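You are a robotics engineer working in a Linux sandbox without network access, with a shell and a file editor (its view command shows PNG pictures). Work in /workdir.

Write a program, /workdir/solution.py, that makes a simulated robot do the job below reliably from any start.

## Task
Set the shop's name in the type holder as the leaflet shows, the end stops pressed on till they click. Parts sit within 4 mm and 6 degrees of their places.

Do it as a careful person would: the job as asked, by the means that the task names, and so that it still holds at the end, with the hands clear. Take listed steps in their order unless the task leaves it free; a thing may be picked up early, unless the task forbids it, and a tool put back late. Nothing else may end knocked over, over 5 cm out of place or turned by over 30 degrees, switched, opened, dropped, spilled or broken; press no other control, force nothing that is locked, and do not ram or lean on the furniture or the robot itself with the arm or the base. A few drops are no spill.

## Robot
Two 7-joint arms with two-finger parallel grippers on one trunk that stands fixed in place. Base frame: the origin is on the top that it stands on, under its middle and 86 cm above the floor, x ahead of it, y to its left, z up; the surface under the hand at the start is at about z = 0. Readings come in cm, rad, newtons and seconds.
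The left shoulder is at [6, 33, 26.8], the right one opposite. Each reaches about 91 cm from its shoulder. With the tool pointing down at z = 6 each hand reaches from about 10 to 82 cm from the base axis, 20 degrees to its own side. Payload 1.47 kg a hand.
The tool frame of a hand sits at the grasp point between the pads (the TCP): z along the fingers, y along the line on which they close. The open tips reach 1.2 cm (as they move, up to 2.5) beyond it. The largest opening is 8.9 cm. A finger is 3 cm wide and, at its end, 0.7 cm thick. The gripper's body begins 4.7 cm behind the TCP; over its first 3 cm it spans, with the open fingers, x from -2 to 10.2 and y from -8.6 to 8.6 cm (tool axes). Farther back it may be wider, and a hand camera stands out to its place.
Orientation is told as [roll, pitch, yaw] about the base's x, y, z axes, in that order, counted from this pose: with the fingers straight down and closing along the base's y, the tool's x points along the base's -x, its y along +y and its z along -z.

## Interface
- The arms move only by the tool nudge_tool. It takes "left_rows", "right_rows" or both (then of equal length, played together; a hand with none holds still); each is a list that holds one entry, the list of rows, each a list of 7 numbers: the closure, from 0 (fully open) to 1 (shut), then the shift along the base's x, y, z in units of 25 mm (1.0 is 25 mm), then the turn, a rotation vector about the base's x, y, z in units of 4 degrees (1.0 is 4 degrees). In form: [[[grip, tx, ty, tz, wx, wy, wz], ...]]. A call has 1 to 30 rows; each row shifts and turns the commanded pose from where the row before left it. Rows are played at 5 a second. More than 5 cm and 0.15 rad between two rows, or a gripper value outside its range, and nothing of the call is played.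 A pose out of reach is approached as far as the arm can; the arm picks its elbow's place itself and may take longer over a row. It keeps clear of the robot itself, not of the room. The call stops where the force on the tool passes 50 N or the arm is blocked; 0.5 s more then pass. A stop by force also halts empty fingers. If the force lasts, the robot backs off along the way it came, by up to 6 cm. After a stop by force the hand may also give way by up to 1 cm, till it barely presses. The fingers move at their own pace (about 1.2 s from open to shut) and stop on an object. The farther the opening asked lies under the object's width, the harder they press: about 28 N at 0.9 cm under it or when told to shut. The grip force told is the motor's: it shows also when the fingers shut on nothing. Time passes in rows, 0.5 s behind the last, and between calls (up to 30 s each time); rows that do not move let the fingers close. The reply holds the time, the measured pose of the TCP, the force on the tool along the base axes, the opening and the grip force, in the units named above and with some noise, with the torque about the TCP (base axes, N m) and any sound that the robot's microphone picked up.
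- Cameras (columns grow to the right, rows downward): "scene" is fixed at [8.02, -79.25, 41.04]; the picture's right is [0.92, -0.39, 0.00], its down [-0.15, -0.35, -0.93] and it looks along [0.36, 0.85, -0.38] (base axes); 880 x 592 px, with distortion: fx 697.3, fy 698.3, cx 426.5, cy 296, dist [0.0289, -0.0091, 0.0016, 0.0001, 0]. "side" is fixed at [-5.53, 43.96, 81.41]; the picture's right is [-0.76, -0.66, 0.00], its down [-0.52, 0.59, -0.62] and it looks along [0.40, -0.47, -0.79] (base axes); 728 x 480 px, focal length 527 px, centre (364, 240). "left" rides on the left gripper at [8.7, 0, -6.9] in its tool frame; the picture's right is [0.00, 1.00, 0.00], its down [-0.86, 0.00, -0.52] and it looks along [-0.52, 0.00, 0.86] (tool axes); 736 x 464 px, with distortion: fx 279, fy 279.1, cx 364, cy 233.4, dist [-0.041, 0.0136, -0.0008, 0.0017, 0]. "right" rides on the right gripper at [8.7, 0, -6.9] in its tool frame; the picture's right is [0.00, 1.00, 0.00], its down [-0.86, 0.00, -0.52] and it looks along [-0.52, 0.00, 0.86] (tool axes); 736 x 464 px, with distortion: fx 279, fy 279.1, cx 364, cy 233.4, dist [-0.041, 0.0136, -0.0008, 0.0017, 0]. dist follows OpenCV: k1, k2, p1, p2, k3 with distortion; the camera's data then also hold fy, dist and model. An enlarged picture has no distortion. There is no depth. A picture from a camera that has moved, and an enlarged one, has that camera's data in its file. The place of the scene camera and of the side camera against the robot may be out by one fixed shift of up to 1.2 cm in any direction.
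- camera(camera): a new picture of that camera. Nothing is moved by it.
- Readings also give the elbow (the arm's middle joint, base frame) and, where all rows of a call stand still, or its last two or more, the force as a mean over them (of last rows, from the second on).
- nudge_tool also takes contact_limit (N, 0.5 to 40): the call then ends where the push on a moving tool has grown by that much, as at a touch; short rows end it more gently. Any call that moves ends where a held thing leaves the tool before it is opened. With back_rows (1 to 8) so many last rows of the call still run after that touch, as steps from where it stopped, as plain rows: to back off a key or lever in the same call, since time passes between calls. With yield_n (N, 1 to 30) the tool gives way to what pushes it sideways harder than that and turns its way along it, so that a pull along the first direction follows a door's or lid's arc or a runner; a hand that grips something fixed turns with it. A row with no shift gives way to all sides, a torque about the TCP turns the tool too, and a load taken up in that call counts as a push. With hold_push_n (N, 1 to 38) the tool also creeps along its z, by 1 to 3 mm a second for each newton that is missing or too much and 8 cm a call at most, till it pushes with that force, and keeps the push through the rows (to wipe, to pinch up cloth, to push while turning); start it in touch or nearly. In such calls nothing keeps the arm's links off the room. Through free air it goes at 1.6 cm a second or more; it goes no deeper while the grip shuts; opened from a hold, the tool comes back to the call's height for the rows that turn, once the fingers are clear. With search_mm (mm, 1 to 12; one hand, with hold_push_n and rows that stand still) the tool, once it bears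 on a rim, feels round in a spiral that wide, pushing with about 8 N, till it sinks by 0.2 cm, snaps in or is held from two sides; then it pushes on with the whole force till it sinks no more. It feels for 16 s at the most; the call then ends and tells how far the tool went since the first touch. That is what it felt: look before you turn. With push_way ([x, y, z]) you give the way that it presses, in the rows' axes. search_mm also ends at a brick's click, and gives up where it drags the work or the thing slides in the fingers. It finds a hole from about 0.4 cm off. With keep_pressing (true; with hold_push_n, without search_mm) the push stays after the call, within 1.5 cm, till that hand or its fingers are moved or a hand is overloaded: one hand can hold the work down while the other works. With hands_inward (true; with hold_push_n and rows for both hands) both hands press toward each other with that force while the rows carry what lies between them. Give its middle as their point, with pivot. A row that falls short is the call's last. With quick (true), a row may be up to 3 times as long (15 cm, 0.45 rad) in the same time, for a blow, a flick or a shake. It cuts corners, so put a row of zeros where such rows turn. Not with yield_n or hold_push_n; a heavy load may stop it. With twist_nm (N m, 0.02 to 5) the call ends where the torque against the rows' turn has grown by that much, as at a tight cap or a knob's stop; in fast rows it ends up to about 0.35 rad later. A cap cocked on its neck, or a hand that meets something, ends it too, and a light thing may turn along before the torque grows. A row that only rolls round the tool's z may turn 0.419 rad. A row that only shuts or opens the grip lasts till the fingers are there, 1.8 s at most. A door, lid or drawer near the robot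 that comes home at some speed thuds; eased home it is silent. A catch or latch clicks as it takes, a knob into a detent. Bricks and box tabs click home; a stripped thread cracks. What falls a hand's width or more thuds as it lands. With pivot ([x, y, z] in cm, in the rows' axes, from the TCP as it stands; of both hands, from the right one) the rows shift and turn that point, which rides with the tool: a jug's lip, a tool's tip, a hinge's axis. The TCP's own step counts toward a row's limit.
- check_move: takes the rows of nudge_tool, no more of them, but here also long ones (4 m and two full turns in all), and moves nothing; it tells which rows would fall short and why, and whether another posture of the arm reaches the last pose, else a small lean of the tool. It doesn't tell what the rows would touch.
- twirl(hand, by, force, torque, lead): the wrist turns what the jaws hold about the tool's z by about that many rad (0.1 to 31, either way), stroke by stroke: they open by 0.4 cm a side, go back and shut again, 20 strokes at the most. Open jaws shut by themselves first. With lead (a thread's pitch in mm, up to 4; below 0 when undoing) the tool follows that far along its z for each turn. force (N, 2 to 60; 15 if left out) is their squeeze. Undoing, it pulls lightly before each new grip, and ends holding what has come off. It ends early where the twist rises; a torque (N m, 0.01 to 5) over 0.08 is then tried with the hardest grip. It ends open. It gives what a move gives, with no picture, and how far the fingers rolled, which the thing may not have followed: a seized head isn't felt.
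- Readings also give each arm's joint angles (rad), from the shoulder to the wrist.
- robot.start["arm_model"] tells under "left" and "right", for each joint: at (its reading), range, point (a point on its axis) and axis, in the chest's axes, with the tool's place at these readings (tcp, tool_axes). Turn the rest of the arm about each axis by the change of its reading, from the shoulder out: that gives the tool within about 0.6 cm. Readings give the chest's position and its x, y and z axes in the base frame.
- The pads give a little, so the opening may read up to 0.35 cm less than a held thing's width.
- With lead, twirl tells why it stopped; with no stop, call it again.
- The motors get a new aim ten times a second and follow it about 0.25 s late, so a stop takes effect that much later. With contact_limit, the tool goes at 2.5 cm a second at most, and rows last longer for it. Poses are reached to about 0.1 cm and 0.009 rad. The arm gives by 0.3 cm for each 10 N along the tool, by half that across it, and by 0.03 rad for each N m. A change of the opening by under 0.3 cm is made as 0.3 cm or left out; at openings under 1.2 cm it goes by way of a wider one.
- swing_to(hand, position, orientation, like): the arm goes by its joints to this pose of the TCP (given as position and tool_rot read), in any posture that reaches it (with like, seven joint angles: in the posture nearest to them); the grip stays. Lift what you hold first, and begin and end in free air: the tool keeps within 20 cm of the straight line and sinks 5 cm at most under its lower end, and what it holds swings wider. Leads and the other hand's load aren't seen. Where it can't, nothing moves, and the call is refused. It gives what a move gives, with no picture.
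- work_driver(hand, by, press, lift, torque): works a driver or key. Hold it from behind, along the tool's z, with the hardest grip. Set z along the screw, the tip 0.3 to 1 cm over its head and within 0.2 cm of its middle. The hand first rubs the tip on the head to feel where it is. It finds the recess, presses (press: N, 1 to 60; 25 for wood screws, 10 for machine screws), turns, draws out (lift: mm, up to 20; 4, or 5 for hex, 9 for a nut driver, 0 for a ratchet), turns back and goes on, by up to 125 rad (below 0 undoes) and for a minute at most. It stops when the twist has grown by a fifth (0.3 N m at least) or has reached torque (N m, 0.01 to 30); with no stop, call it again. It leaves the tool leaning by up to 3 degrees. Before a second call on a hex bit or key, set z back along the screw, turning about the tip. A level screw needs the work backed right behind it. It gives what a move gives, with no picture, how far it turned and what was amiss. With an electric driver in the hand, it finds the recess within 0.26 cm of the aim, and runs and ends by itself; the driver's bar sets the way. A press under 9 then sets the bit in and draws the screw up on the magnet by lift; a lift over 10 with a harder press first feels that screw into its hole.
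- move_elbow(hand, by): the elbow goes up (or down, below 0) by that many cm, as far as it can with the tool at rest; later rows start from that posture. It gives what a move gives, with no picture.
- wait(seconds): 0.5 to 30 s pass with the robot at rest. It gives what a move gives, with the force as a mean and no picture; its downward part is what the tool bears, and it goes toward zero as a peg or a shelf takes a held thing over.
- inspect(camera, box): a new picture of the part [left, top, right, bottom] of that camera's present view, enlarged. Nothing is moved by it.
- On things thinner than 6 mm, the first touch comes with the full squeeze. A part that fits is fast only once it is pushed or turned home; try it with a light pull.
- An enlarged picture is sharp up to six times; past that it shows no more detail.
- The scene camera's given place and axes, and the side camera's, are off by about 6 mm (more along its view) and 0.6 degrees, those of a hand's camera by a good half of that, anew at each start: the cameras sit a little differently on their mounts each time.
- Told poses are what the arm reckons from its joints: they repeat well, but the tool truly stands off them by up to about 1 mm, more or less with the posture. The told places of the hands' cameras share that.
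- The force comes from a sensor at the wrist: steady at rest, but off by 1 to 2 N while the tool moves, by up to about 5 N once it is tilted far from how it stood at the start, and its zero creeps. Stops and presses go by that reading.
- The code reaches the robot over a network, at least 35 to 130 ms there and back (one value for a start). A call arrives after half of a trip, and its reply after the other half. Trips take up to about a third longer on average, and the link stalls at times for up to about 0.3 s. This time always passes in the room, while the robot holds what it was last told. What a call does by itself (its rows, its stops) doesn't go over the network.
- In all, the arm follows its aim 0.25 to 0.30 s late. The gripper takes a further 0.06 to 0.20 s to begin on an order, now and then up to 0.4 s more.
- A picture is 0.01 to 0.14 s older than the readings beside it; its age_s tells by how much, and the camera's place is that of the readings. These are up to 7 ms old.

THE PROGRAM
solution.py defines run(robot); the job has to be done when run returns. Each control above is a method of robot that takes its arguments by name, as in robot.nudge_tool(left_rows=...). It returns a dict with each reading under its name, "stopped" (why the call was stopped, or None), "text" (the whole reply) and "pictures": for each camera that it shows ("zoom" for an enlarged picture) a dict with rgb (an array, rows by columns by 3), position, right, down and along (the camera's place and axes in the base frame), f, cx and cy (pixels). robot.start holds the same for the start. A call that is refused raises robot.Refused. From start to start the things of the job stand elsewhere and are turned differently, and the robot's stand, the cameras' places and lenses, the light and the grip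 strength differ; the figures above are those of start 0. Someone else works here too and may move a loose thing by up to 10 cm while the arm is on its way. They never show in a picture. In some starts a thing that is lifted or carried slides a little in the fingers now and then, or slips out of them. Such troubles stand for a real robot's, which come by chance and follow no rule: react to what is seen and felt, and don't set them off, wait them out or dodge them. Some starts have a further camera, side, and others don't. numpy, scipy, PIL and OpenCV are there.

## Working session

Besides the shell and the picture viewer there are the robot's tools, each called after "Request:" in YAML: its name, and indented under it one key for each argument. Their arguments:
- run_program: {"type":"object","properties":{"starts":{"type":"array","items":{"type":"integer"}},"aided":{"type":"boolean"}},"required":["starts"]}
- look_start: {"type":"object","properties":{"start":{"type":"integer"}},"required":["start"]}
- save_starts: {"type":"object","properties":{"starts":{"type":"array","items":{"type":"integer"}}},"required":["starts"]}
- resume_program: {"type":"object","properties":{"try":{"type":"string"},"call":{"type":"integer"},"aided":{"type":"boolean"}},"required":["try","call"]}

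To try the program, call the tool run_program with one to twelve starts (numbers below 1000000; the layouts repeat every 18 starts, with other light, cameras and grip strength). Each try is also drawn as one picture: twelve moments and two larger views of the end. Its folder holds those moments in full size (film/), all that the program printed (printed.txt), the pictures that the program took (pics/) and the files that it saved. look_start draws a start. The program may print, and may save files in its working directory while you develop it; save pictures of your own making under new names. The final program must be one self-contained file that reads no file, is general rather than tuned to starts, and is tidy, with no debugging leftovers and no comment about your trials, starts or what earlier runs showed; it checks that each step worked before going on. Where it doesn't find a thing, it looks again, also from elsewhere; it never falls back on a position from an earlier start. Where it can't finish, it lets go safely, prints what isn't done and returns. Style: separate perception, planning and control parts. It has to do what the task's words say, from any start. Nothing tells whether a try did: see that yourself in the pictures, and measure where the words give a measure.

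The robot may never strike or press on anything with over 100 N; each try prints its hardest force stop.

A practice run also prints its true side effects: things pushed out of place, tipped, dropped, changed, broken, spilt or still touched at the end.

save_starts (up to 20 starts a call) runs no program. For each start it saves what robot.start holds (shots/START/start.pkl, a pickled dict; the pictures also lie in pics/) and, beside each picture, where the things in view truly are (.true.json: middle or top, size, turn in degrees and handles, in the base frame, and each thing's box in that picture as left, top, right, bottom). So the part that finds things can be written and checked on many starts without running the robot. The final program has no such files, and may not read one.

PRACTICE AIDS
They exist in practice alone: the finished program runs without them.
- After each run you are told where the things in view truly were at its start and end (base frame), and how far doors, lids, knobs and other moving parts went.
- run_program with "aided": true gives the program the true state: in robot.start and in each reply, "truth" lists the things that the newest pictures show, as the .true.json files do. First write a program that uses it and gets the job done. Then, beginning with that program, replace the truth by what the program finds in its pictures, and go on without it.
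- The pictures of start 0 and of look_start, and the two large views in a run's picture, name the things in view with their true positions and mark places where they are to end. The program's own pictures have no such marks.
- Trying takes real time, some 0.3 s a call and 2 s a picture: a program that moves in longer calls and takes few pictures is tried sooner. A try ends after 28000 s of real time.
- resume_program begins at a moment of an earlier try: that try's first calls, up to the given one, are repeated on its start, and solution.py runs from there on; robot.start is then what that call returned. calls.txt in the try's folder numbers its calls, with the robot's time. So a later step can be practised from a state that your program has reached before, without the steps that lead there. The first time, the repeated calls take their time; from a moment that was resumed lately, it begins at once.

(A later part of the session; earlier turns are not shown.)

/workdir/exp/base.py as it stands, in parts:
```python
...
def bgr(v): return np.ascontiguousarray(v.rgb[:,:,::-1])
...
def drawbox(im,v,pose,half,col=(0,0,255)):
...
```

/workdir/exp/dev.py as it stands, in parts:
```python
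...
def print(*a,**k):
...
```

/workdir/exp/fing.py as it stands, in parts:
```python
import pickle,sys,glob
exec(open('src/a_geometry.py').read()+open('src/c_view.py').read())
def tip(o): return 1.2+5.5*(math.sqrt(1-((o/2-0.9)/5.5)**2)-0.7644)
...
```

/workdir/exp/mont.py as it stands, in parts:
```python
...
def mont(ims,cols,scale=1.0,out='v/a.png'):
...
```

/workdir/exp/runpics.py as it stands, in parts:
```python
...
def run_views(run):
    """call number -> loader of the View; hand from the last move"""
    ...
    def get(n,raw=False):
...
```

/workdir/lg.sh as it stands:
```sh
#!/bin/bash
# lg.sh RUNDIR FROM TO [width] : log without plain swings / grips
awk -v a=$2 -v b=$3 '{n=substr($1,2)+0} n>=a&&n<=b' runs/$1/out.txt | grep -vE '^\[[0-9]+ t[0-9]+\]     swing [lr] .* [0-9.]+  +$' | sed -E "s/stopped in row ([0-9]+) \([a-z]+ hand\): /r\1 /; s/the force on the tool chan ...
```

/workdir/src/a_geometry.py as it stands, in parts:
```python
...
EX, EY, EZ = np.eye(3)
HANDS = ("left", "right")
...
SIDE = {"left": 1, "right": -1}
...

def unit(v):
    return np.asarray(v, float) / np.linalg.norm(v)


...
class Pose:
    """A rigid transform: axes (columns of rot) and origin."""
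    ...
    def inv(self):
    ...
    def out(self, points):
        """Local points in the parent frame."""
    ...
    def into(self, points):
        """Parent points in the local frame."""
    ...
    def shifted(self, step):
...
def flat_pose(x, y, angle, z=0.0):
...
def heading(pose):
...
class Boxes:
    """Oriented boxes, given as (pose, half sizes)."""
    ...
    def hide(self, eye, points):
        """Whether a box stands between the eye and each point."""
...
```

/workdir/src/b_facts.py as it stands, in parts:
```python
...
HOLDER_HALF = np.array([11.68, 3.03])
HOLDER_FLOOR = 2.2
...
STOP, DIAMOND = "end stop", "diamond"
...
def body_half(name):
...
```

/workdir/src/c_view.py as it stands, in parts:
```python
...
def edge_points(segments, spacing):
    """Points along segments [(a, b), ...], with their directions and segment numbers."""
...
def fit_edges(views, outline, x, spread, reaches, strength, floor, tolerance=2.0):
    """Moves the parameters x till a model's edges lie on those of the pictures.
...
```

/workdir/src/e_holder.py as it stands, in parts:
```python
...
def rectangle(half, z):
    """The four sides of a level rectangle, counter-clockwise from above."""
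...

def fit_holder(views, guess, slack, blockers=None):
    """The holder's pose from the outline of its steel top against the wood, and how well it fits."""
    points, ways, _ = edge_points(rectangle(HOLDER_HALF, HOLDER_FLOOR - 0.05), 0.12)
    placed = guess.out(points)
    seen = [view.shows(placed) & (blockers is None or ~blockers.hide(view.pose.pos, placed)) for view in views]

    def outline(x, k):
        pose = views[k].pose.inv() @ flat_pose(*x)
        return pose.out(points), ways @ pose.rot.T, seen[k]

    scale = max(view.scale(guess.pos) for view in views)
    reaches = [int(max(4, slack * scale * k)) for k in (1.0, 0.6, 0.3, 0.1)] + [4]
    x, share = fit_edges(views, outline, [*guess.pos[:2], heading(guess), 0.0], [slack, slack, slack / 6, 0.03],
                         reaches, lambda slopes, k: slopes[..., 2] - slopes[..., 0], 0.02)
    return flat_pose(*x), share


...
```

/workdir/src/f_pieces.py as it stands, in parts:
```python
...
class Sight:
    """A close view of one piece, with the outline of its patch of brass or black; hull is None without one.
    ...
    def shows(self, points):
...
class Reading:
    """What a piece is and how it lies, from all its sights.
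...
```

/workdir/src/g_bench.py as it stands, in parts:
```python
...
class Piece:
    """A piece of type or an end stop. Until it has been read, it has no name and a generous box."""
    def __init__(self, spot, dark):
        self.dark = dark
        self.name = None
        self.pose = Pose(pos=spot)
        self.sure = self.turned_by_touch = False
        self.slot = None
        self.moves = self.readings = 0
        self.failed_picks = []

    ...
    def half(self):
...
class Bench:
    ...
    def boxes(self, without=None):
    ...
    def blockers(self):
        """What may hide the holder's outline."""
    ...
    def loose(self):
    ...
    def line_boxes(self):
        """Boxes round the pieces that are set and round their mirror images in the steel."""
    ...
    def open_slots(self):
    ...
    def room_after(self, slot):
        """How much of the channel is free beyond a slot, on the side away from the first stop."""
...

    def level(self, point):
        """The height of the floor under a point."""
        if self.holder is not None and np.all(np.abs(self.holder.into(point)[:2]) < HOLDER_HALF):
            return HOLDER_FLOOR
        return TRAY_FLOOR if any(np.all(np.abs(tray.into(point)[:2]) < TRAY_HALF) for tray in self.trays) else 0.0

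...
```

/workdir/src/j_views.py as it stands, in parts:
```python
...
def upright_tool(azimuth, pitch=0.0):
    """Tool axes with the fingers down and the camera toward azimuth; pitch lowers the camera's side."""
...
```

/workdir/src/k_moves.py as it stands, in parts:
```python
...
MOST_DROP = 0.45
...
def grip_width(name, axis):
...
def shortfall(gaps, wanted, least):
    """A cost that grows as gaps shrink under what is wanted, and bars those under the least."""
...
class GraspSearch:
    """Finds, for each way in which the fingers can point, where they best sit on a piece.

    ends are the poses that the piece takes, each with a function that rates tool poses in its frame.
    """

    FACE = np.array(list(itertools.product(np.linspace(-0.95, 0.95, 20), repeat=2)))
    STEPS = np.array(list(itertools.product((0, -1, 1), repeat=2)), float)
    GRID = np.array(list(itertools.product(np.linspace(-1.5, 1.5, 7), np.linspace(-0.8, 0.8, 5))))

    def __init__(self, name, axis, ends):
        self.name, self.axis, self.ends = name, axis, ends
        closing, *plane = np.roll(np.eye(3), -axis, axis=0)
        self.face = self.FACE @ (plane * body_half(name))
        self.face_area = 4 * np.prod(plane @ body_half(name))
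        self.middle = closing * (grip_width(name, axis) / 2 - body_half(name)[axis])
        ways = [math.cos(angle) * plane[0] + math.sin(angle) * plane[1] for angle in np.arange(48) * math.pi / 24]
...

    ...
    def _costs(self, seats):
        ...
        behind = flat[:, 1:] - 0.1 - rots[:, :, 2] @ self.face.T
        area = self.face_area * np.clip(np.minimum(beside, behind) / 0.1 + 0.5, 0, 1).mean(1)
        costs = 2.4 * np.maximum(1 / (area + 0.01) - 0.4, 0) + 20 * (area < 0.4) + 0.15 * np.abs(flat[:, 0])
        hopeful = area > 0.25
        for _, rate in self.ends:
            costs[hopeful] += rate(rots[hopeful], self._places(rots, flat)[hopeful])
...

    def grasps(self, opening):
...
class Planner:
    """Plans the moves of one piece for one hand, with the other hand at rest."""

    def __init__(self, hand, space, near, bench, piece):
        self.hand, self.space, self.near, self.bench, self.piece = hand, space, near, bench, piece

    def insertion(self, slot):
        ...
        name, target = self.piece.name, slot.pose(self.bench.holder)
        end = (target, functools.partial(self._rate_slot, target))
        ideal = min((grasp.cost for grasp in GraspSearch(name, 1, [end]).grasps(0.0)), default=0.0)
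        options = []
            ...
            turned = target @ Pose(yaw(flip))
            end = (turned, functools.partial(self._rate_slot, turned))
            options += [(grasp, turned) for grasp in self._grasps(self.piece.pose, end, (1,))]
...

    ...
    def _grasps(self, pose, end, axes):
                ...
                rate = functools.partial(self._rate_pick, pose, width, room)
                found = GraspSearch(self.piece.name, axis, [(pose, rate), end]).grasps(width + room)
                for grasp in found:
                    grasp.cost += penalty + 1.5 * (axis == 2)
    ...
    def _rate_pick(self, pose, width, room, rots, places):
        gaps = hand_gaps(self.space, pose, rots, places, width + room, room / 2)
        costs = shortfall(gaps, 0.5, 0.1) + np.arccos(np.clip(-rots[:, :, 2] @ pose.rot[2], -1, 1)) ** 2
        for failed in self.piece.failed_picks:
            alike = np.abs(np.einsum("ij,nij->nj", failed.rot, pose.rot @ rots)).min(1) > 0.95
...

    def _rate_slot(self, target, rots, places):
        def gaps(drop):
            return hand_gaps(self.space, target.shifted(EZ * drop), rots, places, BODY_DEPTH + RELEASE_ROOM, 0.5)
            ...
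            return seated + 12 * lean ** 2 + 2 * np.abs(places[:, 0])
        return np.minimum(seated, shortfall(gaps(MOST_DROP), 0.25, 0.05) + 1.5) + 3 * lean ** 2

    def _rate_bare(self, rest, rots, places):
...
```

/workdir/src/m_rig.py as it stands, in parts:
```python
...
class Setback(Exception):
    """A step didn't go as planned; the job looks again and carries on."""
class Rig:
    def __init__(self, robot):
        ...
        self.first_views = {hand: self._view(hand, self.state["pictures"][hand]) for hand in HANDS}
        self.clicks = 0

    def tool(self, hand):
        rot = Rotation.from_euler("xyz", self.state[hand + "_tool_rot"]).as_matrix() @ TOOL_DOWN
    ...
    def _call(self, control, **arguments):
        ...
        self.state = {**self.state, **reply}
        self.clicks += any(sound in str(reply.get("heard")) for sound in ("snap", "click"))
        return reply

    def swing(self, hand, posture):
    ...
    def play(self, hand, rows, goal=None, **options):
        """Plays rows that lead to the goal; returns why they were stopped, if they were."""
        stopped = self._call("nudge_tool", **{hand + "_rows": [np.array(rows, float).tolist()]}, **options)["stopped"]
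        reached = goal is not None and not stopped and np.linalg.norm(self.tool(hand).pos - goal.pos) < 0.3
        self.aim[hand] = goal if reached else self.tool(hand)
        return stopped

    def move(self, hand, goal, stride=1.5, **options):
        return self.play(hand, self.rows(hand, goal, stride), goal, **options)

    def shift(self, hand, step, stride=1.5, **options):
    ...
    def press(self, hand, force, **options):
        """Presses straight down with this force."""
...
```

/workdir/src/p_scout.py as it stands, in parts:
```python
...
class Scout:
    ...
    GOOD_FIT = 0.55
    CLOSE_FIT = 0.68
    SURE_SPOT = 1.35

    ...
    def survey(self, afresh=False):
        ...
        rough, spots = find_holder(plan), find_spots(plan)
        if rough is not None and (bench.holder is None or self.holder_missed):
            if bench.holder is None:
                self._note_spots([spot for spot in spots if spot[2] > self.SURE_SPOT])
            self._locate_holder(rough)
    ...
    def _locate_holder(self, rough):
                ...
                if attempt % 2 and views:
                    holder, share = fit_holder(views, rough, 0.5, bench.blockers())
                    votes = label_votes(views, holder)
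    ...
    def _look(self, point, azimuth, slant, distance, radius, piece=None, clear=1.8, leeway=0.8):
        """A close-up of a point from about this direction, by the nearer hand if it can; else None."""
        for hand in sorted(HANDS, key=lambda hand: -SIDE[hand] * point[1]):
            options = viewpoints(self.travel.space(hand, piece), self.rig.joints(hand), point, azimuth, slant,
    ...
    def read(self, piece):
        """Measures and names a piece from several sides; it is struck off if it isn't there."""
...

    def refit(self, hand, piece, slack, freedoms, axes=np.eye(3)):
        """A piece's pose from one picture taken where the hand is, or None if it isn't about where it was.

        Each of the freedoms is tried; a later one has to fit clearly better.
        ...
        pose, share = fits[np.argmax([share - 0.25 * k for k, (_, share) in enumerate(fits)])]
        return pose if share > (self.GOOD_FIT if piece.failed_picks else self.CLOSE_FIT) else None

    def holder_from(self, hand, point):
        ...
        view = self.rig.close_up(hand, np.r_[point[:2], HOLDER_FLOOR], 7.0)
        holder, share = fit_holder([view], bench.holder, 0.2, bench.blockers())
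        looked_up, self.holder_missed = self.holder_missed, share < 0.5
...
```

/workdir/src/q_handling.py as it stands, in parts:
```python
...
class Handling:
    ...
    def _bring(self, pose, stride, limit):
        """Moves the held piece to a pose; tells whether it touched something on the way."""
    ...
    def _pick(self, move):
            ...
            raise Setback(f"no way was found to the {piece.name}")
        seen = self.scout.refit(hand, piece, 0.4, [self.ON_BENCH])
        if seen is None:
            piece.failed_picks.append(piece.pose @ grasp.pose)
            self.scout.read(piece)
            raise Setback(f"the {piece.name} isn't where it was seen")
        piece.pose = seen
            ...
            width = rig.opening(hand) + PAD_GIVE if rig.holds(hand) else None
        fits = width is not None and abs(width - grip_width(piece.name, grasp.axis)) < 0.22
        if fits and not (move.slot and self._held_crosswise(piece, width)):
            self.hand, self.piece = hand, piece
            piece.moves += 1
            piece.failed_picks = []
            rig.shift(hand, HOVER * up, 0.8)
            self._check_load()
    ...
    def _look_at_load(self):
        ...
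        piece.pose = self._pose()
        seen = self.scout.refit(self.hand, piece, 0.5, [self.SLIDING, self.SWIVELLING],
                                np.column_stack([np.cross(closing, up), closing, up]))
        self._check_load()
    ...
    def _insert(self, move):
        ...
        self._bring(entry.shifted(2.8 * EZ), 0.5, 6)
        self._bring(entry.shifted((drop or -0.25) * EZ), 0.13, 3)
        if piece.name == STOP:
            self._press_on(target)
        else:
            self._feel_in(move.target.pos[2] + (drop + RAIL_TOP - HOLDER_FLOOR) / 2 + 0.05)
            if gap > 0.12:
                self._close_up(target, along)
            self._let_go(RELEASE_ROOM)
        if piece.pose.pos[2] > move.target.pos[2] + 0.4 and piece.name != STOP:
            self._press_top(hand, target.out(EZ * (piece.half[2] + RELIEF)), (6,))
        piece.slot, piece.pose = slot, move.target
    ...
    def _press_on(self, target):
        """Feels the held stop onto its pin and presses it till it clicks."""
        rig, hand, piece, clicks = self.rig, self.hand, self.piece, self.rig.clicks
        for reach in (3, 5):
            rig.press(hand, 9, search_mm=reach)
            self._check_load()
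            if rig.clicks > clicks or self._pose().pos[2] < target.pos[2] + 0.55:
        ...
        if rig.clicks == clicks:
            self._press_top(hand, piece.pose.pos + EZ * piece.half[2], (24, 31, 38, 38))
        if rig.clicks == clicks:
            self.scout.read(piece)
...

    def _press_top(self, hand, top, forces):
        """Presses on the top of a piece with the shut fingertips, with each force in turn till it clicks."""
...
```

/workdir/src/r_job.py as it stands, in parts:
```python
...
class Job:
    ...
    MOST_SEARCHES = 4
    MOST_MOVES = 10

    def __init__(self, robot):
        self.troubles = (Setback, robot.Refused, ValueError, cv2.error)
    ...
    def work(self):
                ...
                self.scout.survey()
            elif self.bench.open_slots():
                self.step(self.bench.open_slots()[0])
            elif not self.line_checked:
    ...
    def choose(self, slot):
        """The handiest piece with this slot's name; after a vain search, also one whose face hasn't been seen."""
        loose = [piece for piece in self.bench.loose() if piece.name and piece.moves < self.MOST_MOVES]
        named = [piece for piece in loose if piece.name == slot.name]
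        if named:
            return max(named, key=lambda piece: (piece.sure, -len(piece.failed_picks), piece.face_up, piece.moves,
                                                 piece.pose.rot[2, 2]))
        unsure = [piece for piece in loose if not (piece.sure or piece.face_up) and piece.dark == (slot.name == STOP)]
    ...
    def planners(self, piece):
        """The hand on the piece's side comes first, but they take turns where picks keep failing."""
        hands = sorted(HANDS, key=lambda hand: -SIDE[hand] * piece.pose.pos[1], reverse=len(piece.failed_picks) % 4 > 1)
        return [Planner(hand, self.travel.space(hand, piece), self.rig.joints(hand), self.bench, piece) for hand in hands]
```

```bash
cd /workdir && cat src/j_views.py src/i_space.py; cat exp/t_plan.py
```

```text
# --------------------------------------------------------------------------
# Planning: where to look from
# --------------------------------------------------------------------------

CAMERA_SLANT = math.acos(CAMERA_MOUNT.rot[2, 2])


def direction(azimuth, slant):
    """A unit vector that leans from straight up by slant, toward azimuth."""
    return np.array([math.cos(azimuth) * math.sin(slant), math.sin(azimuth) * math.sin(slant), math.cos(slant)])


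def upright_tool(azimuth, pitch=0.0):
    """Tool axes with the fingers down and the camera toward azimuth; pitch lowers the camera's side."""
    return yaw(azimuth) @ turn(EY * pitch) @ np.diag([1.0, -1.0, -1.0])


def viewpoints(space, near, point, azimuth, slant, distance, radius=1.8, leeway=0.8):
    """Postures from which the hand's camera sees a point from about this direction, best first."""
    options = itertools.product(np.array([0, -0.33, 0.33, -0.67, 0.67, -1, 1]) * leeway, (0, -0.2, -0.4),
                                (0, 5, 10), (0, -0.55, 0.55, -1.05, 1.05))
    options = sorted((3 * abs(a) + 5 * abs(b) + 0.15 * c + 0.7 * abs(d), a, b, c, d) for a, b, c, d in options)
    found = []
    for cost, round_by, steeper, farther, askew in options:
        while found and found[0][0] < cost + 2.5:
            yield found.pop(0)[1]
        eye = point + (distance + farther) * direction(azimuth + round_by, slant + steeper)
        if space.sees(eye, point, radius):
            rot = upright_tool(azimuth + round_by + askew, (slant + steeper - CAMERA_SLANT) * math.cos(askew))
            tool = Pose(rot, eye - rot @ CAMERA_MOUNT.pos)
            if space.body_gaps(rot[None], tool.pos[None])[0] > 2 and space.finger_gaps(
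                    rot[None], tool.pos[None], FULL_OPENING)[0] > 2:
                found += [(cost + effort, posture) for posture, effort in space.postures(tool, near)]
                found.sort(key=lambda item: item[0])
    yield from (posture for _, posture in found)


class Space:
    """The free space of one arm among the room's boxes, the mast and the other arm."""

    HAND_BALLS = spheres(HAND_CAPSULES)
    JOINT_WEIGHTS = np.array([1.0, 1.0, 0.7, 0.7, 0.5, 0.5, 0.3])
    ARM_GAP = 0.7
    ROUTE_GAP = 1.5

    def __init__(self, arm, room, other_arm, other_posture):
        self.arm = arm
        self.room = Boxes(room)
        other_hand = other_arm.tool(other_posture).out([(0, y, -2) for y in (-4, 0, 4)])
        self.fixed = np.vstack([spheres(MAST_CAPSULES), np.c_[other_hand, np.full(3, 5.5)],
                                np.c_[other_arm.ball_centres(other_posture)[0], other_arm.balls[:, 3] + 1.0]])
        self.opaque = np.vstack([self.fixed, arm.balls[arm.ball_links < 2] + np.r_[arm.shoulder, 0.0]])
        self.barred = np.vstack([self.fixed, *(FOOT_ROOM + np.r_[owner.shoulder, 0.0] for owner in (arm, other_arm))])

    def finger_gaps(self, rots, places, opening, inward=0.0, enough=3.0):
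        """Clearance of the fingers and the palm at each tool pose."""
        centres, halves = hand_boxes(opening, inward)
        balls = self.barred[np.linalg.norm(self.barred[:, None, :3] - places, axis=2).min(1) < 24]
        local = np.einsum("nbi,nij->nbj", balls[:, :3] - places[:, None], rots)
        robot = box_distance(local[:, :, None] - centres, halves) - balls[:, 3:] - self.ARM_GAP
        return np.minimum(self.room.gaps(rots, places, centres, halves, enough), robot.min(axis=(1, 2), initial=enough))

    def body_gaps(self, rots, places):
        """Clearance of the gripper's body and camera at each tool pose."""
        centres = np.einsum("nij,kj->nki", rots, self.HAND_BALLS[:, :3]) + places[:, None]
        radii = self.HAND_BALLS[:, 3]
        return np.minimum((self.room.distances(centres).min(-1) - radii).min(1), ball_gaps(centres, radii, self.barred))

    def arm_gaps(self, postures):
        """Clearance of the links and the gripper's body in each posture."""
        centres, radii = self.arm.ball_centres(postures), self.arm.balls[:, 3]
        moving = self.arm.ball_links >= 2
        a, b, apart = self.arm.ball_pairs
        own = (np.linalg.norm(centres[:, a] - centres[:, b], axis=2) - apart).min(1)
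        room = (self.room.distances(centres[:, moving]).min(-1) - radii[moving]).min(1)
        return np.minimum.reduce([own, room, ball_gaps(centres[:, moving], radii[moving], self.fixed)])

    def postures(self, tool, near, count=1):
        """The best few clear postures for a tool pose that differ from one another, with their costs."""
        options = self.arm.postures(tool)
        costs = self.arm.strain(options) + 0.5 * np.abs(options - near) @ self.JOINT_WEIGHTS
        order = np.argsort(costs)[:240:2]
        options, costs = options[order], costs[order]
        chosen = []
        for first in range(0, len(options), 30):
            batch = slice(first, first + 30)
            gaps = self.arm_gaps(options[batch])
            rated = costs[batch] + 0.5 * np.maximum(2.5 - gaps, 0)
            for k in np.argsort(rated):
                posture = options[batch][k]
                if gaps[k] > self.ARM_GAP and all(np.abs(posture - other).max() > 0.6 for other, _ in chosen):
                    chosen.append((posture, rated[k]))
                    if len(chosen) == count:
                        return chosen
        return chosen

    def follow(self, posture, tool):
        """The clear posture for a tool pose close by, or None where the arm would have to swing round."""
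        options = self.arm.postures(tool, margin=0.04)
        change = np.linalg.norm(options - posture, axis=1)
        order = [k for k in np.argsort(change)[:4] if change[k] < 0.9]
        clear = [k for k, gap in zip(order, self.arm_gaps(options[order])) if gap > self.ARM_GAP] if order else []
        return options[clear[0]] if clear else None

    def gaps(self, postures, opening, load=None):
        """Clearance of the whole arm and of its load (pose in the tool, half sizes) in each posture."""
        rots, places = self.arm.tools(postures)
        gaps = np.minimum(self.arm_gaps(postures), self.finger_gaps(rots, places, opening, enough=2.0))
        if load is not None:
            pose, half = load
            held = self.room.gaps(rots @ pose.rot, rots @ pose.pos + places, np.zeros((1, 3)), half[None], 2.0)
            gaps = np.minimum(gaps, held)
        return gaps

    def _leg_is_clear(self, a, b, opening, load):
        count = int(np.abs(b - a) @ self.JOINT_WEIGHTS / 0.06) + 3
        gaps = self.gaps(np.linspace(a, b, count), opening, load)
        steps = np.arange(count) * 0.1 - 0.25
        return np.all(gaps > np.minimum(np.minimum(gaps[0] + steps, gaps[-1] + steps[::-1]), self.ROUTE_GAP))

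    def route(self, start, goal, opening, load=None, attempt=0):
        """Postures that lead to the goal by straight, clear joint moves, others at each attempt; None without any."""
        random = np.random.default_rng(attempt)
        sides, ends = ([[start]], [[goal]]), (start, goal)
        if attempt < 2 and self._leg_is_clear(start, goal, opening, load):
            return self._short_legs([start, goal])
        for spread in (0.12, 0.25, 0.4, 0.6, 0.8):
            share = random.uniform(0.0, 1.0, (80, 1))
            vias = ends[0] + share * (ends[1] - ends[0]) + random.normal(0, spread, (80, 7))
            vias = np.clip(vias, self.arm.limits[:, 0] + 0.15, self.arm.limits[:, 1] - 0.15)
            vias = vias[self.gaps(vias, opening, load) > 1.9]
            detour = sum(np.linalg.norm((vias - end) * self.JOINT_WEIGHTS, axis=1) for end in ends)
            for via in vias[np.argsort(detour + 0.02 * self.arm.tools(vias)[1][:, 2])[:10]]:
                links = [next((chain for chain in chains[:6] if self._leg_is_clear(chain[-1], via, opening, load)), None)
                         for chains in sides]
                if links[0] and links[1]:
                    return self._short_legs(links[0] + [via] + links[1][::-1])
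                for chains, link in zip(sides, links):
                    if link:
                        chains.insert(1, link + [via])
        return None

    def _short_legs(self, path):
        """The path without its start, its legs split till the tool keeps near a straight line in each."""
        out = []
        for a, b in zip(path, path[1:]):
            places = self.arm.tools(np.linspace(a, b, 11))[1]
            astray = np.linalg.norm(places - np.linspace(places[0], places[-1], 11), axis=1).max()
            if astray > 12 or places[:, 2].min() < min(places[0, 2], places[-1, 2]) - 3:
                out += self._short_legs([a, (a + b) / 2, b])
            else:
                out.append(b)
        return out

    def sees(self, eye, point, radius):
        """Whether nothing stands between the eye and a ball round the point."""
        way = unit(eye - point)
        steps = np.arange(radius + 0.3, np.linalg.norm(eye - point), 0.5)
        line = point + steps[:, None] * way
        return (self.room.distances(line).min() > 0.9 * min(radius, 1.3)
                and ball_gaps(line[None], np.full(len(line), radius), self.opaque)[0] > 0)
exec(open('exp/base.py').read())
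import os
def make_bench(s):
    fn=f'/workdir/v/bench{s}.pkl'
    st=pickle.load(open(f'/workdir/shots/{s}/start.pkl','rb'))
    arms={h:Arm(st['arm_model'][h],np.array(st['chest position'])) for h in HANDS}
    if not os.path.exists(fn):
        D=views_of(s); b=truth_bench(truth_of(D),[arms[h].shoulder for h in HANDS]); P=[]
        for t,V,bl in piece_sets(s):
            c=np.array(t['centre']); dark=t['name']=='end stop'
            S=[x for x in (Sight(v,c,dark,bl) for v in V) if x.hull is not None]
            r=Reading(S,c,dark); p=b.settled(r.name,r.pose.shifted(-.15*EZ)); P.append((r.name,p.rot,p.pos))
        pickle.dump((P,[(p.rot,p.pos) for p in(b.leaflet,b.holder,*b.trays)]),open(fn,'wb'))
    P,F=pickle.load(open(fn,'rb')); b=Bench([arms[h].shoulder for h in HANDS]); b.surveyed=True
    b.leaflet,b.holder,*b.trays=[Pose(*f) for f in F]
    for n,r,c in P:
        p=Piece(c,n==STOP); p.name=n; p.pose=Pose(r,c); p.sure=True; b.pieces.append(p)
    b.bare_spots=np.array([(x,y) for x in range(12,50,2) for y in range(-54,55,2)],float)
    return b,arms
def simulate(b,arms,verbose=True):
    rest={}
    for h in HANDS:
        rest[h]=Space(arms[h],b.boxes(),arms[OTHER[h]],np.zeros(7)).postures(Pose(upright_tool(math.pi),(33,52*SIDE[h],24)),np.array([1.2,-.3,-.6,2.2,-.2,1.2,0]))[0][0]
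    def planners(p): return [Planner(h,Space(arms[h],b.boxes(p),arms[OTHER[h]],rest[OTHER[h]]),rest[h],b,p) for h in sorted(HANDS,key=lambda h:-SIDE[h]*p.pose.pos[1])]
    n=0; fails=0; worst=0
    while b.open_slots():
        slot=b.open_slots()[0]; t0=time.time()
        p=max((p for p in b.loose() if p.name==slot.name),key=lambda p:(p.moves,p.pose.rot[2,2])); P=planners(p)
        m=best_move(P,slot)
        if m is None or p.moves>4:
            print('   FAIL',p.name,p.pose.pos,p.pose.rot[2]); fails+=1; p.slot=slot; p.pose=slot.pose(b.holder); continue
        a,c=p.pose@m.grasp.pose,m.target@m.grasp.pose
        sp=P[0].space if P[0].hand==m.hand else P[1].space
        r=sp.route(m.pick_posture,m.put_posture,2.1,(m.grasp.pose.inv(),p.half)); r0=sp.route(rest[m.hand],m.pick_posture,8.89)
        if verbose or r is None or r0 is None or m.grasp.cost>7: print('  %-8s %-5s %s up%s -> %s ax%d op%.1f cost %.1f tilt %2.0f/%2.0f legs %s %s %.1fs'%(p.name,m.hand,p.pose.pos.round(0),p.pose.rot[2].round(1),'slot' if m.slot else (m.target.pos.round(0),m.target.rot[2].round(0)),m.grasp.axis,m.grasp.opening,m.grasp.cost,np.degrees(np.arccos(min(1,-a.rot[2,2]))),np.degrees(np.arccos(min(1,-c.rot[2,2]))),r0 and len(r0),r and len(r),time.time()-t0),m.target.into(c.out(EZ*2.49)).round(2) if m.slot else '')
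        p.pose=m.target if m.slot else fallen_flat(p.name,m.target); p.slot=m.slot; p.moves+=1; n+=1
    return n,fails
if __name__=='__main__':
  for s in eval(sys.argv[1]):
    b,arms=make_bench(s); t0=time.time(); print(s,simulate(b,arms,len(sys.argv)>2),round(time.time()-t0),flush=True)
```

```bash
cd /workdir && cat > /tmp/ed.py <<'P'
def sub(f,a,b):
    f='/workdir/src/'+f
    s=open(f).read(); assert s.count(a)==1,(f,a,s.count(a)); open(f,'w').write(s.replace(a,b))
P
python3 - <<'P'
exec(open('/tmp/ed.py').read())
# holder fit
sub('e_holder.py','''def fit_holder(views, guess, slack, blockers=None):
    """The holder's pose from the outline of its steel top against the wood, and how well it fits."""
    points, ways, _ = edge_points(rectangle(HOLDER_HALF, HOLDER_FLOOR - 0.05), 0.12)
    placed = guess.out(points)
    seen = [view.shows(placed) & (blockers is None or ~blockers.hide(view.pose.pos, placed)) for view in views]

    def outline(x, k):
        pose = views[k].pose.inv() @ flat_pose(*x)
        return pose.out(points), ways @ pose.rot.T, seen[k]

    scale = max(view.scale(guess.pos) for view in views)
    reaches = [int(max(4, slack * scale * k)) for k in (1.0, 0.6, 0.3, 0.1)] + [4]
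    x, share = fit_edges(views, outline, [*guess.pos[:2], heading(guess), 0.0], [slack, slack, slack / 6, 0.03],
                         reaches, lambda slopes, k: slopes[..., 2] - slopes[..., 0], 0.02)
    return flat_pose(*x), share
''','''def fit_holder(views, guess, blockers, lengthwise):
    """The holder's pose from the outline of its steel top against the wood, and how well it fits.

    It is shifted across, turned and, only if so asked, shifted lengthwise; the outline may look a little wider.
    """
    points, ways, _ = edge_points(rectangle(HOLDER_HALF, HOLDER_FLOOR - 0.05), 0.12)
    placed, outward, slack = guess.out(points), np.cross(ways, EZ), 0.5
    seen = [view.shows(placed) & ~blockers.hide(view.pose.pos, placed) for view in views]

    def outline(x, k):
        pose = views[k].pose.inv() @ guess @ flat_pose(*x[:3])
        return pose.out(points + x[3] * outward), ways @ pose.rot.T, seen[k]

    scale = max(view.scale(guess.pos) for view in views)
    reaches = [int(max(4, slack * scale * k)) for k in (1.0, 0.6, 0.3, 0.1)] + [4]
    x, share = fit_edges(views, outline, np.zeros(4), [slack if lengthwise else 1e-4, slack, slack / 6, 0.05],
                         reaches, lambda slopes, k: slopes[..., 2] - slopes[..., 0], 0.02)
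    return guess @ flat_pose(*x[:3]), share
''')
sub('p_scout.py','fit_holder(views, rough, 0.5, bench.blockers())','fit_holder(views, rough, bench.blockers(), lengthwise=True)')
sub('p_scout.py','fit_holder([view], bench.holder, 0.2, bench.blockers())','fit_holder([view], bench.holder, bench.blockers(), lengthwise=False)')
sub('p_scout.py','''        if rough is not None and (bench.holder is None or self.holder_missed):
''','''        if rough is not None and (bench.holder is None or self.holder_missed
                                  or np.linalg.norm(rough.pos - bench.holder.pos) > 1.0):
''')
# held fit threshold
sub('p_scout.py','''    def refit(self, hand, piece, slack, freedoms, axes=np.eye(3)):
        """A piece's pose from one picture taken where the hand is, or None if it isn't about where it was.
''','''    def refit(self, hand, piece, slack, freedoms, least_share, axes=np.eye(3)):
        """A piece's pose from one picture taken where the hand is, or None if it isn't about where it was.
''')
sub('p_scout.py','''        return pose if share > (self.GOOD_FIT if piece.failed_picks else self.CLOSE_FIT) else None''','''        return pose if share > least_share else None''')
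sub('p_scout.py','''    CLOSE_FIT = 0.68
''','')
sub('q_handling.py','''self.scout.refit(hand, piece, 0.4, [self.ON_BENCH])''','''self.scout.refit(hand, piece, 0.4, [self.ON_BENCH], 0.55 if piece.failed_picks else 0.68)''')
sub('q_handling.py','''[self.SLIDING, self.SWIVELLING],
''','''[self.SLIDING, self.SWIVELLING], 0.5,
''')
sub('q_handling.py','''        fits = width is not None and abs(width - grip_width(piece.name, grasp.axis)) < 0.22
''','''        fits = width is not None and abs(width - grip_width(piece.name, grasp.axis)) < (0.22 if move.slot else 0.35)
''')
sub('q_handling.py','''            piece.failed_picks = []
''','''            piece.failed_picks, piece.impasses = [], 0
''')
sub('g_bench.py','''        self.moves = self.readings = 0
''','''        self.moves = self.readings = self.impasses = 0
''')
sub('g_bench.py','''    def level(self, point):''','''    def is_tight(self, slot):
        """Whether a slot is closed in on both sides."""
        return self.room_after(slot) < 0.5

    def level(self, point):''')
# planner
sub('k_moves.py','''    ends are the poses that the piece takes, each with a function that rates tool poses in its frame.
''','''    ends are the poses that the piece takes, each with a function that rates tool poses in its frame.
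    The pads have to cover least_area of the piece.
''')
sub('k_moves.py','''    def __init__(self, name, axis, ends):
        self.name, self.axis, self.ends = name, axis, ends
''','''    def __init__(self, name, axis, ends, least_area=0.4):
        self.name, self.axis, self.ends, self.least_area = name, axis, ends, least_area
''')
sub('k_moves.py','''        costs = 2.4 * np.maximum(1 / (area + 0.01) - 0.4, 0) + 20 * (area < 0.4) + 0.15 * np.abs(flat[:, 0])
        hopeful = area > 0.25
''','''        weak = 6 * self.least_area * np.maximum(1 / (area + 0.01) - 0.4, 0)
        costs = weak + 20 * (area < self.least_area) + 0.15 * np.abs(flat[:, 0])
        hopeful = area > 0.6 * self.least_area
''')
sub('k_moves.py','''    """Plans the moves of one piece for one hand, with the other hand at rest."""
''','''    """Plans the moves of one piece for one hand, with the other hand at rest.

    Each time that no move was found for the piece, smaller holds and closer gaps are allowed.
    """
''')
sub('k_moves.py','''        end = (target, functools.partial(self._rate_slot, target))
''','''        rate = functools.partial(self._rate_slot, self.bench.is_tight(slot) or self.piece.impasses > 0)
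        end = (target, functools.partial(rate, target))
''')
sub('k_moves.py','''functools.partial(self._rate_slot, turned))''','''functools.partial(rate, turned))''')
sub('k_moves.py','''                found = GraspSearch(self.piece.name, axis, [(pose, rate), end]).grasps(width + room)
''','''                search = GraspSearch(self.piece.name, axis, [(pose, rate), end], 0.4 / (1 + self.piece.impasses))
                found = search.grasps(width + room)
''')
sub('k_moves.py','''        costs = shortfall(gaps, 0.5, 0.1) + np.arccos(np.clip(-rots[:, :, 2] @ pose.rot[2], -1, 1)) ** 2
''','''        lean = np.arccos(np.clip(-rots[:, :, 2] @ pose.rot[2], -1, 1))
        costs = shortfall(gaps, 0.5, 0.1 - 0.06 * self.piece.impasses) + lean ** 2
''')
sub('k_moves.py','''    def _rate_slot(self, target, rots, places):
''','''    def _rate_slot(self, may_drop, target, rots, places):
''')
sub('k_moves.py','''        return np.minimum(seated, shortfall(gaps(MOST_DROP), 0.25, 0.05) + 1.5) + 3 * lean ** 2
''','''        dropped = shortfall(gaps(MOST_DROP), 0.25, 0.05) + 1.5 if may_drop else np.inf
        return np.minimum(seated, dropped) + 3 * lean ** 2
''')
# job
sub('r_job.py','''    MOST_MOVES = 10
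''','''    MOST_MOVES = 10
    MOST_IMPASSES = 4
''')
sub('r_job.py','''            self.scout.read(piece)
            raise Setback(f"no way was found to take the {slot.name}")''','''            piece.impasses += 1
            self.scout.read(piece)
            raise Setback(f"no way was found to take the {slot.name}")''')
sub('r_job.py','''        loose = [piece for piece in self.bench.loose() if piece.name and piece.moves < self.MOST_MOVES]
''','''        loose = [piece for piece in self.bench.loose()
                 if piece.name and piece.moves < self.MOST_MOVES and piece.impasses < self.MOST_IMPASSES]
''')
sub('r_job.py','''            return max(named, key=lambda piece: (piece.sure, -len(piece.failed_picks), piece.face_up, piece.moves,
                                                 piece.pose.rot[2, 2]))''','''            return max(named, key=lambda piece: (piece.sure, -len(piece.failed_picks) - piece.impasses, piece.face_up,
                                                 piece.moves, piece.pose.rot[2, 2]))''')
P
python3 exp/t_plan.py "[0,1,2,3]" v | grep -E "^  L|^[0-9]|FAIL|diamond.*slot"; ls runs/021_start10/job_* | tail -42 | head -6; grep -n "MOVE L\|READ" runs/021_start10/out.txt | tail -42 | head -6 | cut -c1-200
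```

```text
  diamond  left  [37. 32.  1.] up[-0. -0.  1.] -> slot ax1 op3.3 cost 3.4 tilt  0/ 0 legs 1 1 3.2s [-1.31 -0.   -0.06]
  L        right [ 24. -35.   1.] up[ 0. -0.  1.] -> slot ax1 op3.3 cost 5.2 tilt 22/22 legs 2 2 3.7s [-1.27  0.    0.76]
  diamond  right [ 37. -28.   1.] up[-0.  -0.5  0.9] -> slot ax1 op3.3 cost 6.6 tilt 34/23 legs 1 1 4.9s [0.92 0.   0.88]
0 (18, 0) 34
  diamond  right [ 42. -44.   1.] up[0. 0. 1.] -> slot ax1 op3.3 cost 1.9 tilt  0/ 0 legs 1 1 1.6s [-1.09 -0.   -0.1 ]
  L        right [ 23. -19.   1.] up[0. 0. 1.] -> (array([20.,  6.,  1.]), array([0., 0., 1.])) ax0 op2.6 cost 0.7 tilt  0/ 0 legs 1 1 3.9s 
  L        left  [20.  6.  1.] up[0. 0. 1.] -> slot ax1 op3.3 cost 4.3 tilt 30/30 legs 1 1 1.6s [-1.46 -0.    0.73]
  diamond  left  [32. 52.  1.] up[-0.  0.  1.] -> slot ax1 op3.3 cost 6.2 tilt 30/30 legs 1 2 4.9s [ 0.93 -0.    0.93]
1 (20, 0) 40
  diamond  left  [30. 48.  1.] up[0. 0. 1.] -> slot ax1 op3.3 cost 1.9 tilt  0/ 0 legs 1 1 1.6s [-1.09 -0.   -0.1 ]
  L        right [ 11. -42.   1.] up[-1. -0.  0.] -> (array([ 24., -54.,   1.]), array([-1.,  0.,  0.])) ax2 op3.5 cost 6.7 tilt 45/45 legs 2 1 2.1s 
  L        right [ 24. -54.   1.] up[-1.  0.  0.] -> (array([ 24., -54.,   1.]), array([-0.,  0.,  1.])) ax1 op3.3 cost 2.9 tilt  8/65 legs 1 2 0.4s 
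  L        right [ 24. -54.   1.] up[-0.  0.  1.] -> slot ax1 op3.3 cost 4.3 tilt 30/30 legs 1 2 1.7s [-1.46 -0.    0.73]
  diamond  right [ 27. -38.   1.] up[-0. -0.  1.] -> slot ax1 op3.3 cost 6.9 tilt 23/22 legs 1 1 4.8s [-1.16 -0.    0.81]
2 (20, 0) 45
  diamond  left  [38.  4.  1.] up[0. 0. 1.] -> slot ax1 op3.3 cost 1.9 tilt  0/ 0 legs 1 1 1.6s [-1.09 -0.   -0.1 ]
  L        right [ 20. -21.   1.] up[0. 0. 1.] -> (array([ 42., -28.,   1.]), array([0., 0., 1.])) ax0 op2.6 cost 2.2 tilt  0/ 0 legs 3 3 4.8s 
  L        right [ 42. -28.   1.] up[0. 0. 1.] -> slot ax1 op3.3 cost 4.5 tilt 22/22 legs 1 1 1.7s [-1.27 -0.    0.76]
  diamond  right [ 23. -32.   2.] up[-0.   0.2  1. ] -> slot ax1 op3.3 cost 6.2 tilt 32/30 legs 1 1 4.6s [-0.93 -0.    0.93]
3 (17, 0) 40
runs/021_start10/job_0564.pkl
runs/021_start10/job_0583.pkl
runs/021_start10/job_0633.pkl
runs/021_start10/job_0642.pkl
runs/021_start10/job_0671.pkl
runs/021_start10/job_0676.pkl
658:[633 t1221] READ True T True  [28.82 21.97  2.05] yaw -108.9 tilt 0.0 | truth letter t type err [-0.08 -0.03 -0.05] yaw -109.0 tilt 0
667:[642 t1246] READ True R False  [24.15 -6.78  3.15] yaw 121.8 tilt 89.0 | truth letter l type err [0.14 0.07 0.25] yaw -156.0 tilt 90
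699:[671 t1307] READ True diamond True  [39.93 36.04  0.63] yaw 5.5 tilt 90.0 | truth diamond type err [-0.07 -0.06  0.03] yaw 179.0 tilt 90
704:[676 t1327] READ True N False  [24.19 -6.89  3.13] yaw 118.5 tilt 91.2 | truth letter l type err [-0.   -0.14  0.22] yaw -156.0 tilt 90
714:[686 t1351] READ True diamond False  [24.16 -6.85  2.83] yaw 16.5 tilt 90.0 | truth letter l type err [ 0.14  0.01 -0.07] yaw -156.0 tilt 90
720:[692 t1371] READ True E False  [24.19 -6.84  3.04] yaw -57.7 tilt 91.2 | truth letter l type err [ 0.   -0.09  0.14] yaw -156.0 tilt 90
```

```bash
cd /workdir && cat > exp/t_slips.py <<'P'
exec(open('/workdir/exp/base.py').read())
import re
for f in sorted(sum((glob.glob('/workdir/runs/%s/out.txt'%p) for p in sys.argv[1:]),[])):
    L=open(f).read().split('\n'); H=None; pend=None; last=None
    for i,l in enumerate(L):
        if m:=re.search(r'HOLDER \(array\(\[(.*)\]\), (\S+)\)',l): p=np.array(m[1].split(','),float); H=flat_pose(p[0],p[1],math.radians(float(m[2])))
        if m:=re.search(r'MOVE (.+?) (left|right) \[(.*?)\] up \[(.*?)\] -> (\w+)',l):
            if pend: print(f[14:26],pend,'| next',m[1],'in holder frame',H.into(np.array(m[3].split(),float)).round(1),'moved %.1f'%np.linalg.norm(np.array(m[3].split(),float)-last)); pend=None
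            last=np.array(m[3].split(),float); kind=m[5]; n0=int(l.split()[0][1:])
        if m:=re.search(r'Setback: the (.+) slipped out(.*)',l): pend='%s %s%s %s +%d'%(l.split()[0],m[1],m[2],kind,int(l.split()[0][1:])-n0)
P
python3 exp/t_slips.py '016*' '018*' '021*'
```

```text
016_start1/o [515 V. stage +7 | next V in holder frame [ 8.1 15.7  1.1] moved 0.1
018_start2/o [354 diamond on the way. stage +9 | next diamond in holder frame [  0.8 -26.8   0.6] moved 18.7
018_start2/o [650 V. stage +9 | next V in holder frame [15.5 11.3  2. ] moved 0.3
018_start2/o [904 L. stage +11 | next L in holder frame [-35.6 -36.9   0.7] moved 17.1
018_start3/o [204 diamond. slot +7 | next diamond in holder frame [ 8.  20.3  2.2] moved 45.7
018_start3/o [620 E on the way. slot +8 | next E in holder frame [ -6.4 -13.7   1. ] moved 9.8
018_start3/o [707 E on the way. slot +8 | next E in holder frame [-9.7 -8.3  1.2] moved 3.6
018_start4/o [307 diamond on the way. stage +16 | next diamond in holder frame [13.8 -1.1  0.6] moved 30.4
018_start4/o [398 diamond on the way. slot +8 | next diamond in holder frame [ -9.7 -42.7   0.6] moved 60.1
018_start4/o [509 O on the way. stage +10 | next O in holder frame [ 6.7 24.8  1.6] moved 1.9
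018_start4/o [645 R on the way. slot +8 | next R in holder frame [10.9  9.6  1. ] moved 4.7
018_start4/o [783 E. slot +7 | next E in holder frame [13.9 16.1  1. ] moved 0.1
018_start4/o [931 diamond on the way. stage +8 | next diamond in holder frame [23.2 23.3  1.1] moved 10.7
021_start11/ [243 end stop. slot +8 | next end stop in holder frame [ 3.6 10.9  1. ] moved 0.4
021_start11/ [346 R on the way. slot +10 | next R in holder frame [-18.4  14.6   2.2] moved 63.2
021_start11/ [470 R. slot +8 | next R in holder frame [19.8  8.4  0.8] moved 1.6
021_start16/ [134 end stop. slot +8 | next end stop in holder frame [-30.8  12.6   2. ] moved 1.0
021_start16/ [213 end stop on the way. stage +15 | next end stop in holder frame [-3.1 13.8  1.1] moved 31.4
021_start17/ [201 diamond on the way. slot +8 | next diamond in holder frame [28.9 -9.2  1. ] moved 67.4
021_start17/ [401 V. stage +18 | next V in holder frame [-46.    1.7   0.9] moved 24.5
021_start17/ [525 L on the way. stage +13 | next L in holder frame [58.9  7.6  0.7] moved 25.4
021_start17/ [634 diamond. slot +7 | next diamond in holder frame [-31.6  12.8   1.1] moved 2.2
021_start17/ [690 diamond. slot +7 | next diamond in holder frame [-22.3  16.7   0.6] moved 4.3
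021_start9/o [249 R. slot +7 | next R in holder frame [-27.8  21.3   2. ] moved 54.0
021_start9/o [476 A on the way. slot +8 | next A in holder frame [-35.5  12.3   1. ] moved 3.0
```

```bash
cd /workdir && python3 - <<'P'
exec(open('/tmp/ed.py').read())
sub('m_rig.py','''        self.clicks = 0
''','''        self.clicks = 0
        self.pops = []
''')
sub('m_rig.py','''        self.clicks += any(sound in str(reply.get("heard")) for sound in ("snap", "click"))
        return reply
''','''        return reply
''')
sub('m_rig.py','''        """Plays rows that lead to the goal; returns why they were stopped, if they were."""
        stopped = self._call("nudge_tool", **{hand + "_rows": [np.array(rows, float).tolist()]}, **options)["stopped"]
''','''        """Plays rows that lead to the goal; returns why they were stopped, if they were.

        Clicks are counted, and for each pop of a part that comes off the hand's place is noted.
        """
        reply = self._call("nudge_tool", **{hand + "_rows": [np.array(rows, float).tolist()]}, **options)
        stopped, heard = reply["stopped"], str(reply.get("heard"))
        self.clicks += "snap" in heard or "click" in heard
        self.pops += [self.tool(hand).pos] * ("pop" in heard)
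''')
sub('q_handling.py','''        self._bring(entry.shifted((drop or -0.25) * EZ), 0.13, 3)
        if piece.name == STOP:
            self._press_on(target)
        else:
''','''        if piece.name == STOP:
            self._press_on(target)
        else:
            self._bring(entry.shifted((drop or -0.25) * EZ), 0.13, 3)
''')
sub('q_handling.py','''        if piece.pose.pos[2] > move.target.pos[2] + 0.4 and piece.name != STOP:
''','''        if piece.pose.pos[2] > move.target.pos[2] + 0.4 and bench.is_tight(slot):
''')
sub('q_handling.py','''        for reach in (3, 5):
            rig.press(hand, 9, search_mm=reach)
''','''        if not self._bring(target.shifted(1.5 * EZ), 0.15, 3):
            self._bring(target, 0.05, 3)
        for reach in (3, 5):
            rig.press(hand, 9, search_mm=reach)
''')
sub('q_handling.py','''            self._press_top(hand, piece.pose.pos + EZ * piece.half[2], (24, 31, 38, 38))
''','''            self._press_top(hand, self._stop_top(piece), (24, 31, 38, 38))
''')
sub('q_handling.py','''    def _press_top(self, hand, top, forces):''','''    def press_again(self, place):
        """After a pop at this place: presses the end stop there home again, or takes it for loose."""
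        rig, bench = self.rig, self.bench
        for stop in [piece for piece in bench.placed() if piece.name == STOP and np.linalg.norm(piece.pose.pos - place) < 8]:
            top, clicks = self._stop_top(stop), rig.clicks
            for hand, side in itertools.product(nearer_first(top), (0.0, math.pi)):
                if self.travel.reach(hand, Pose(upright_tool(heading(bench.holder) + side), top + 8 * EZ)):
                    self._press_top(hand, top, (16, 24, 31, 38, 38))
                    break
            if rig.clicks == clicks:
                stop.slot = None
                self.scout.read(stop)
                raise Setback("an end stop has come off")

    def _stop_top(self, stop):
        """Where the fingertips press on an end stop: in its middle, or farther out once there is type beside it."""
        holder = self.bench.holder
        outward = holder.rot[:, 0] * np.sign(holder.into(stop.pose.pos)[0])
        return stop.pose.pos + EZ * stop.half[2] + outward * any(piece.name != STOP for piece in self.bench.placed())

    def _press_top(self, hand, top, forces):''')
sub('a_geometry.py','''def unit(v):''','''def nearer_first(point):
    """Both hands, the one on the side of this point first."""
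    return sorted(HANDS, key=lambda hand: -SIDE[hand] * point[1])


def unit(v):''')
sub('p_scout.py','''sorted(HANDS, key=lambda hand: -SIDE[hand] * point[1]):''','''nearer_first(point):''')
sub('r_job.py','''        hands = sorted(HANDS, key=lambda hand: -SIDE[hand] * piece.pose.pos[1], reverse=len(piece.failed_picks) % 4 > 1)
''','''        hands = nearer_first(piece.pose.pos)[::-1 if len(piece.failed_picks) % 4 > 1 else 1]
''')
sub('r_job.py','''            elif self.bench.open_slots():
''','''            elif self.rig.pops:
                self.handling.press_again(self.rig.pops.pop())
            elif self.bench.open_slots():
''')
P
grep -h "heard\|snap\|pop\|thud\|click" runs/021*/out.txt | grep -oE "(snap|pop|thud|click|[a-z]+ing)\b" | sort | uniq -c; grep -h -E "snap" runs/021*/out.txt | grep -c swing; ./lg.sh 021_start10 528 566 190 | grep -v "reading [0-9]"
```

```text
      2 pop
     22 snap
0
[528] nudge r {cl: 3} [23.69 -7.03 6.47] F [-0.5 0.2 -0.8] op 2.08 27.7 
[528] piece in holder [-5.71 0.04 0.47]
[529] nudge r [23.71 -7.05 6.56] F [-0.4 0.6 -0.8] op 2.08 27.9 
[530] nudge r {cl: 3} [23.98 -6.86 6.56] F [-1.2 -0.1 -0.4] op 2.08 27.6 r8 TOUCH
[530] piece in holder [-5.37 0.04 0.56]
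[531] nudge r [23.99 -6.87 6.63] F [-0.1 0.2 0.3] op 2.73 0.0 
[532] nudge r [23.98 -6.87 12.13] F [-0.4 0.3 -0.1] op 2.73 0.1 
[533] nudge r [23.98 -6.87 12.12] F [-0.4 0.2 0. ] op 0.0 21.8 
[534] nudge r {cl: 6} [24.43 -6.71 8.52] F [-0.6 0.3 0. ] op 0.0 22.0 
[535] nudge r {cl: 3} [24.49 -6.73 7.09] F [-0.6 0.5 0.1] op 0.0 21.9 r15 TOUCH
[536] nudge r {push: 6} [24.52 -6.7 7.05] F [-2.3 -1.3 6.2] op 0.0 22.0 
[537] nudge r [24.35 -6.67 10.81] F [0. 0.6 0.1] op 0.0 22.0 
[538] nudge r [24.34 -6.67 10.79] F [-0.1 0.5 0. ] op 2.99 0.0 
[539] shows L False 0.25 | l e [0.33 0.13 0.44] yaw -156.0 tilt 90
[540] nudge r [24.34 -6.67 10.78] F [-0.2 0.7 0.1] op 8.84 0.2 
[542] shows L False 0.44 | l e [0.36 0.14 0.45] yaw -156.0 tilt 90
[544] shows L False 0.09 | l e [0.36 0.14 0.45] yaw -156.0 tilt 90
[546] shows L False 0.51 | l e [0.36 0.14 0.45] yaw -156.0 tilt 90
[548] shows L False -0.07 | l e [0.36 0.14 0.45] yaw -156.0 tilt 90
[558] READ True L False [24.15 -6.77 2.9 ] yaw 95.2 tilt 90.0 | l e [-0.04 -0.02 0. ] yaw -156.0 tilt 90
[558] Setback: the L doesn't show in its place.
[564] READ True T False [24.11 -6.75 3.13] yaw -56.9 tilt 93.7 | l e [-0.08 0. 0.22] yaw -156.0 tilt 90
[564] SURVEY {'afresh': False}
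[565] nudge l [33.07 52. 24.03] F [ 0.6 -0.9 0.9] op 8.89 0.1 
```

```bash
cd /workdir && cat >> exp/runpics.py <<'P'
import types,io
class UP(pickle.Unpickler):
    def find_class(self,m,n): return globals()[n] if n in globals() and isinstance(globals()[n],type) and not m.startswith(('numpy','scipy','builtins')) else super().find_class(m,n)
def load_job(run,n):
    Piece.impasses=0; Rig.pops=[]
    return UP(open('/workdir/runs/%s/job_%04d.pkl'%(run,n),'rb')).load()
def pic_calls(run,a,b): return [int(l.split()[0]) for l in open('/workdir/runs/%s/calls.txt'%run) if l.split()[-1]=='inspect' and a<int(l.split()[0])<=b]
P
cat > exp/t_ch.py <<'P'
exec(open('/workdir/exp/runpics.py').read())
run='021_start10'; get,L,err=run_views(run); job=load_job(run,558); b=job.bench
p=[p for p in b.loose() if p.name=='L'][0]; place=p.pose.pos; B=Boxes(b.boxes(p)[1:])
ims=[]
for a,c in((548,558),(558,564)):
    S=[Sight(get(n),place,False,B,b.line_boxes()) for n in pic_calls(run,a,c)]; S=[s for s in S if s.hull is not None]
    r=Reading(S,place,False); print(len(S),r.name,r.share,(b.holder.inv()@r.pose).pos,(b.holder.inv()@r.pose).rot.round(2))
    for s in S:
        im=bgr(s.view); im[s.colours.ignored]=im[s.colours.ignored]*.6+(80,0,0); cv2.polylines(im,[s.hull.astype(np.int32)],True,(255,255,0),1); ims.append(drawbox(im,s.view,r.pose,body_half(r.name))[42:422,178:558])
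mont(ims[:8],4)
P
python3 exp/t_ch.py
```

```text
5 L 0.7425742574257426 [-5.667  0.061  3.192] [[ 0.03 -0.   -1.  ]
 [ 0.03  1.    0.  ]
 [ 1.   -0.03  0.03]]
3 diamond 0.7127659574468085 [-5.684  0.088  3.273] [[-0.02 -1.   -0.01]
 [ 0.28  0.   -0.96]
 [ 0.96 -0.02  0.28]]
```

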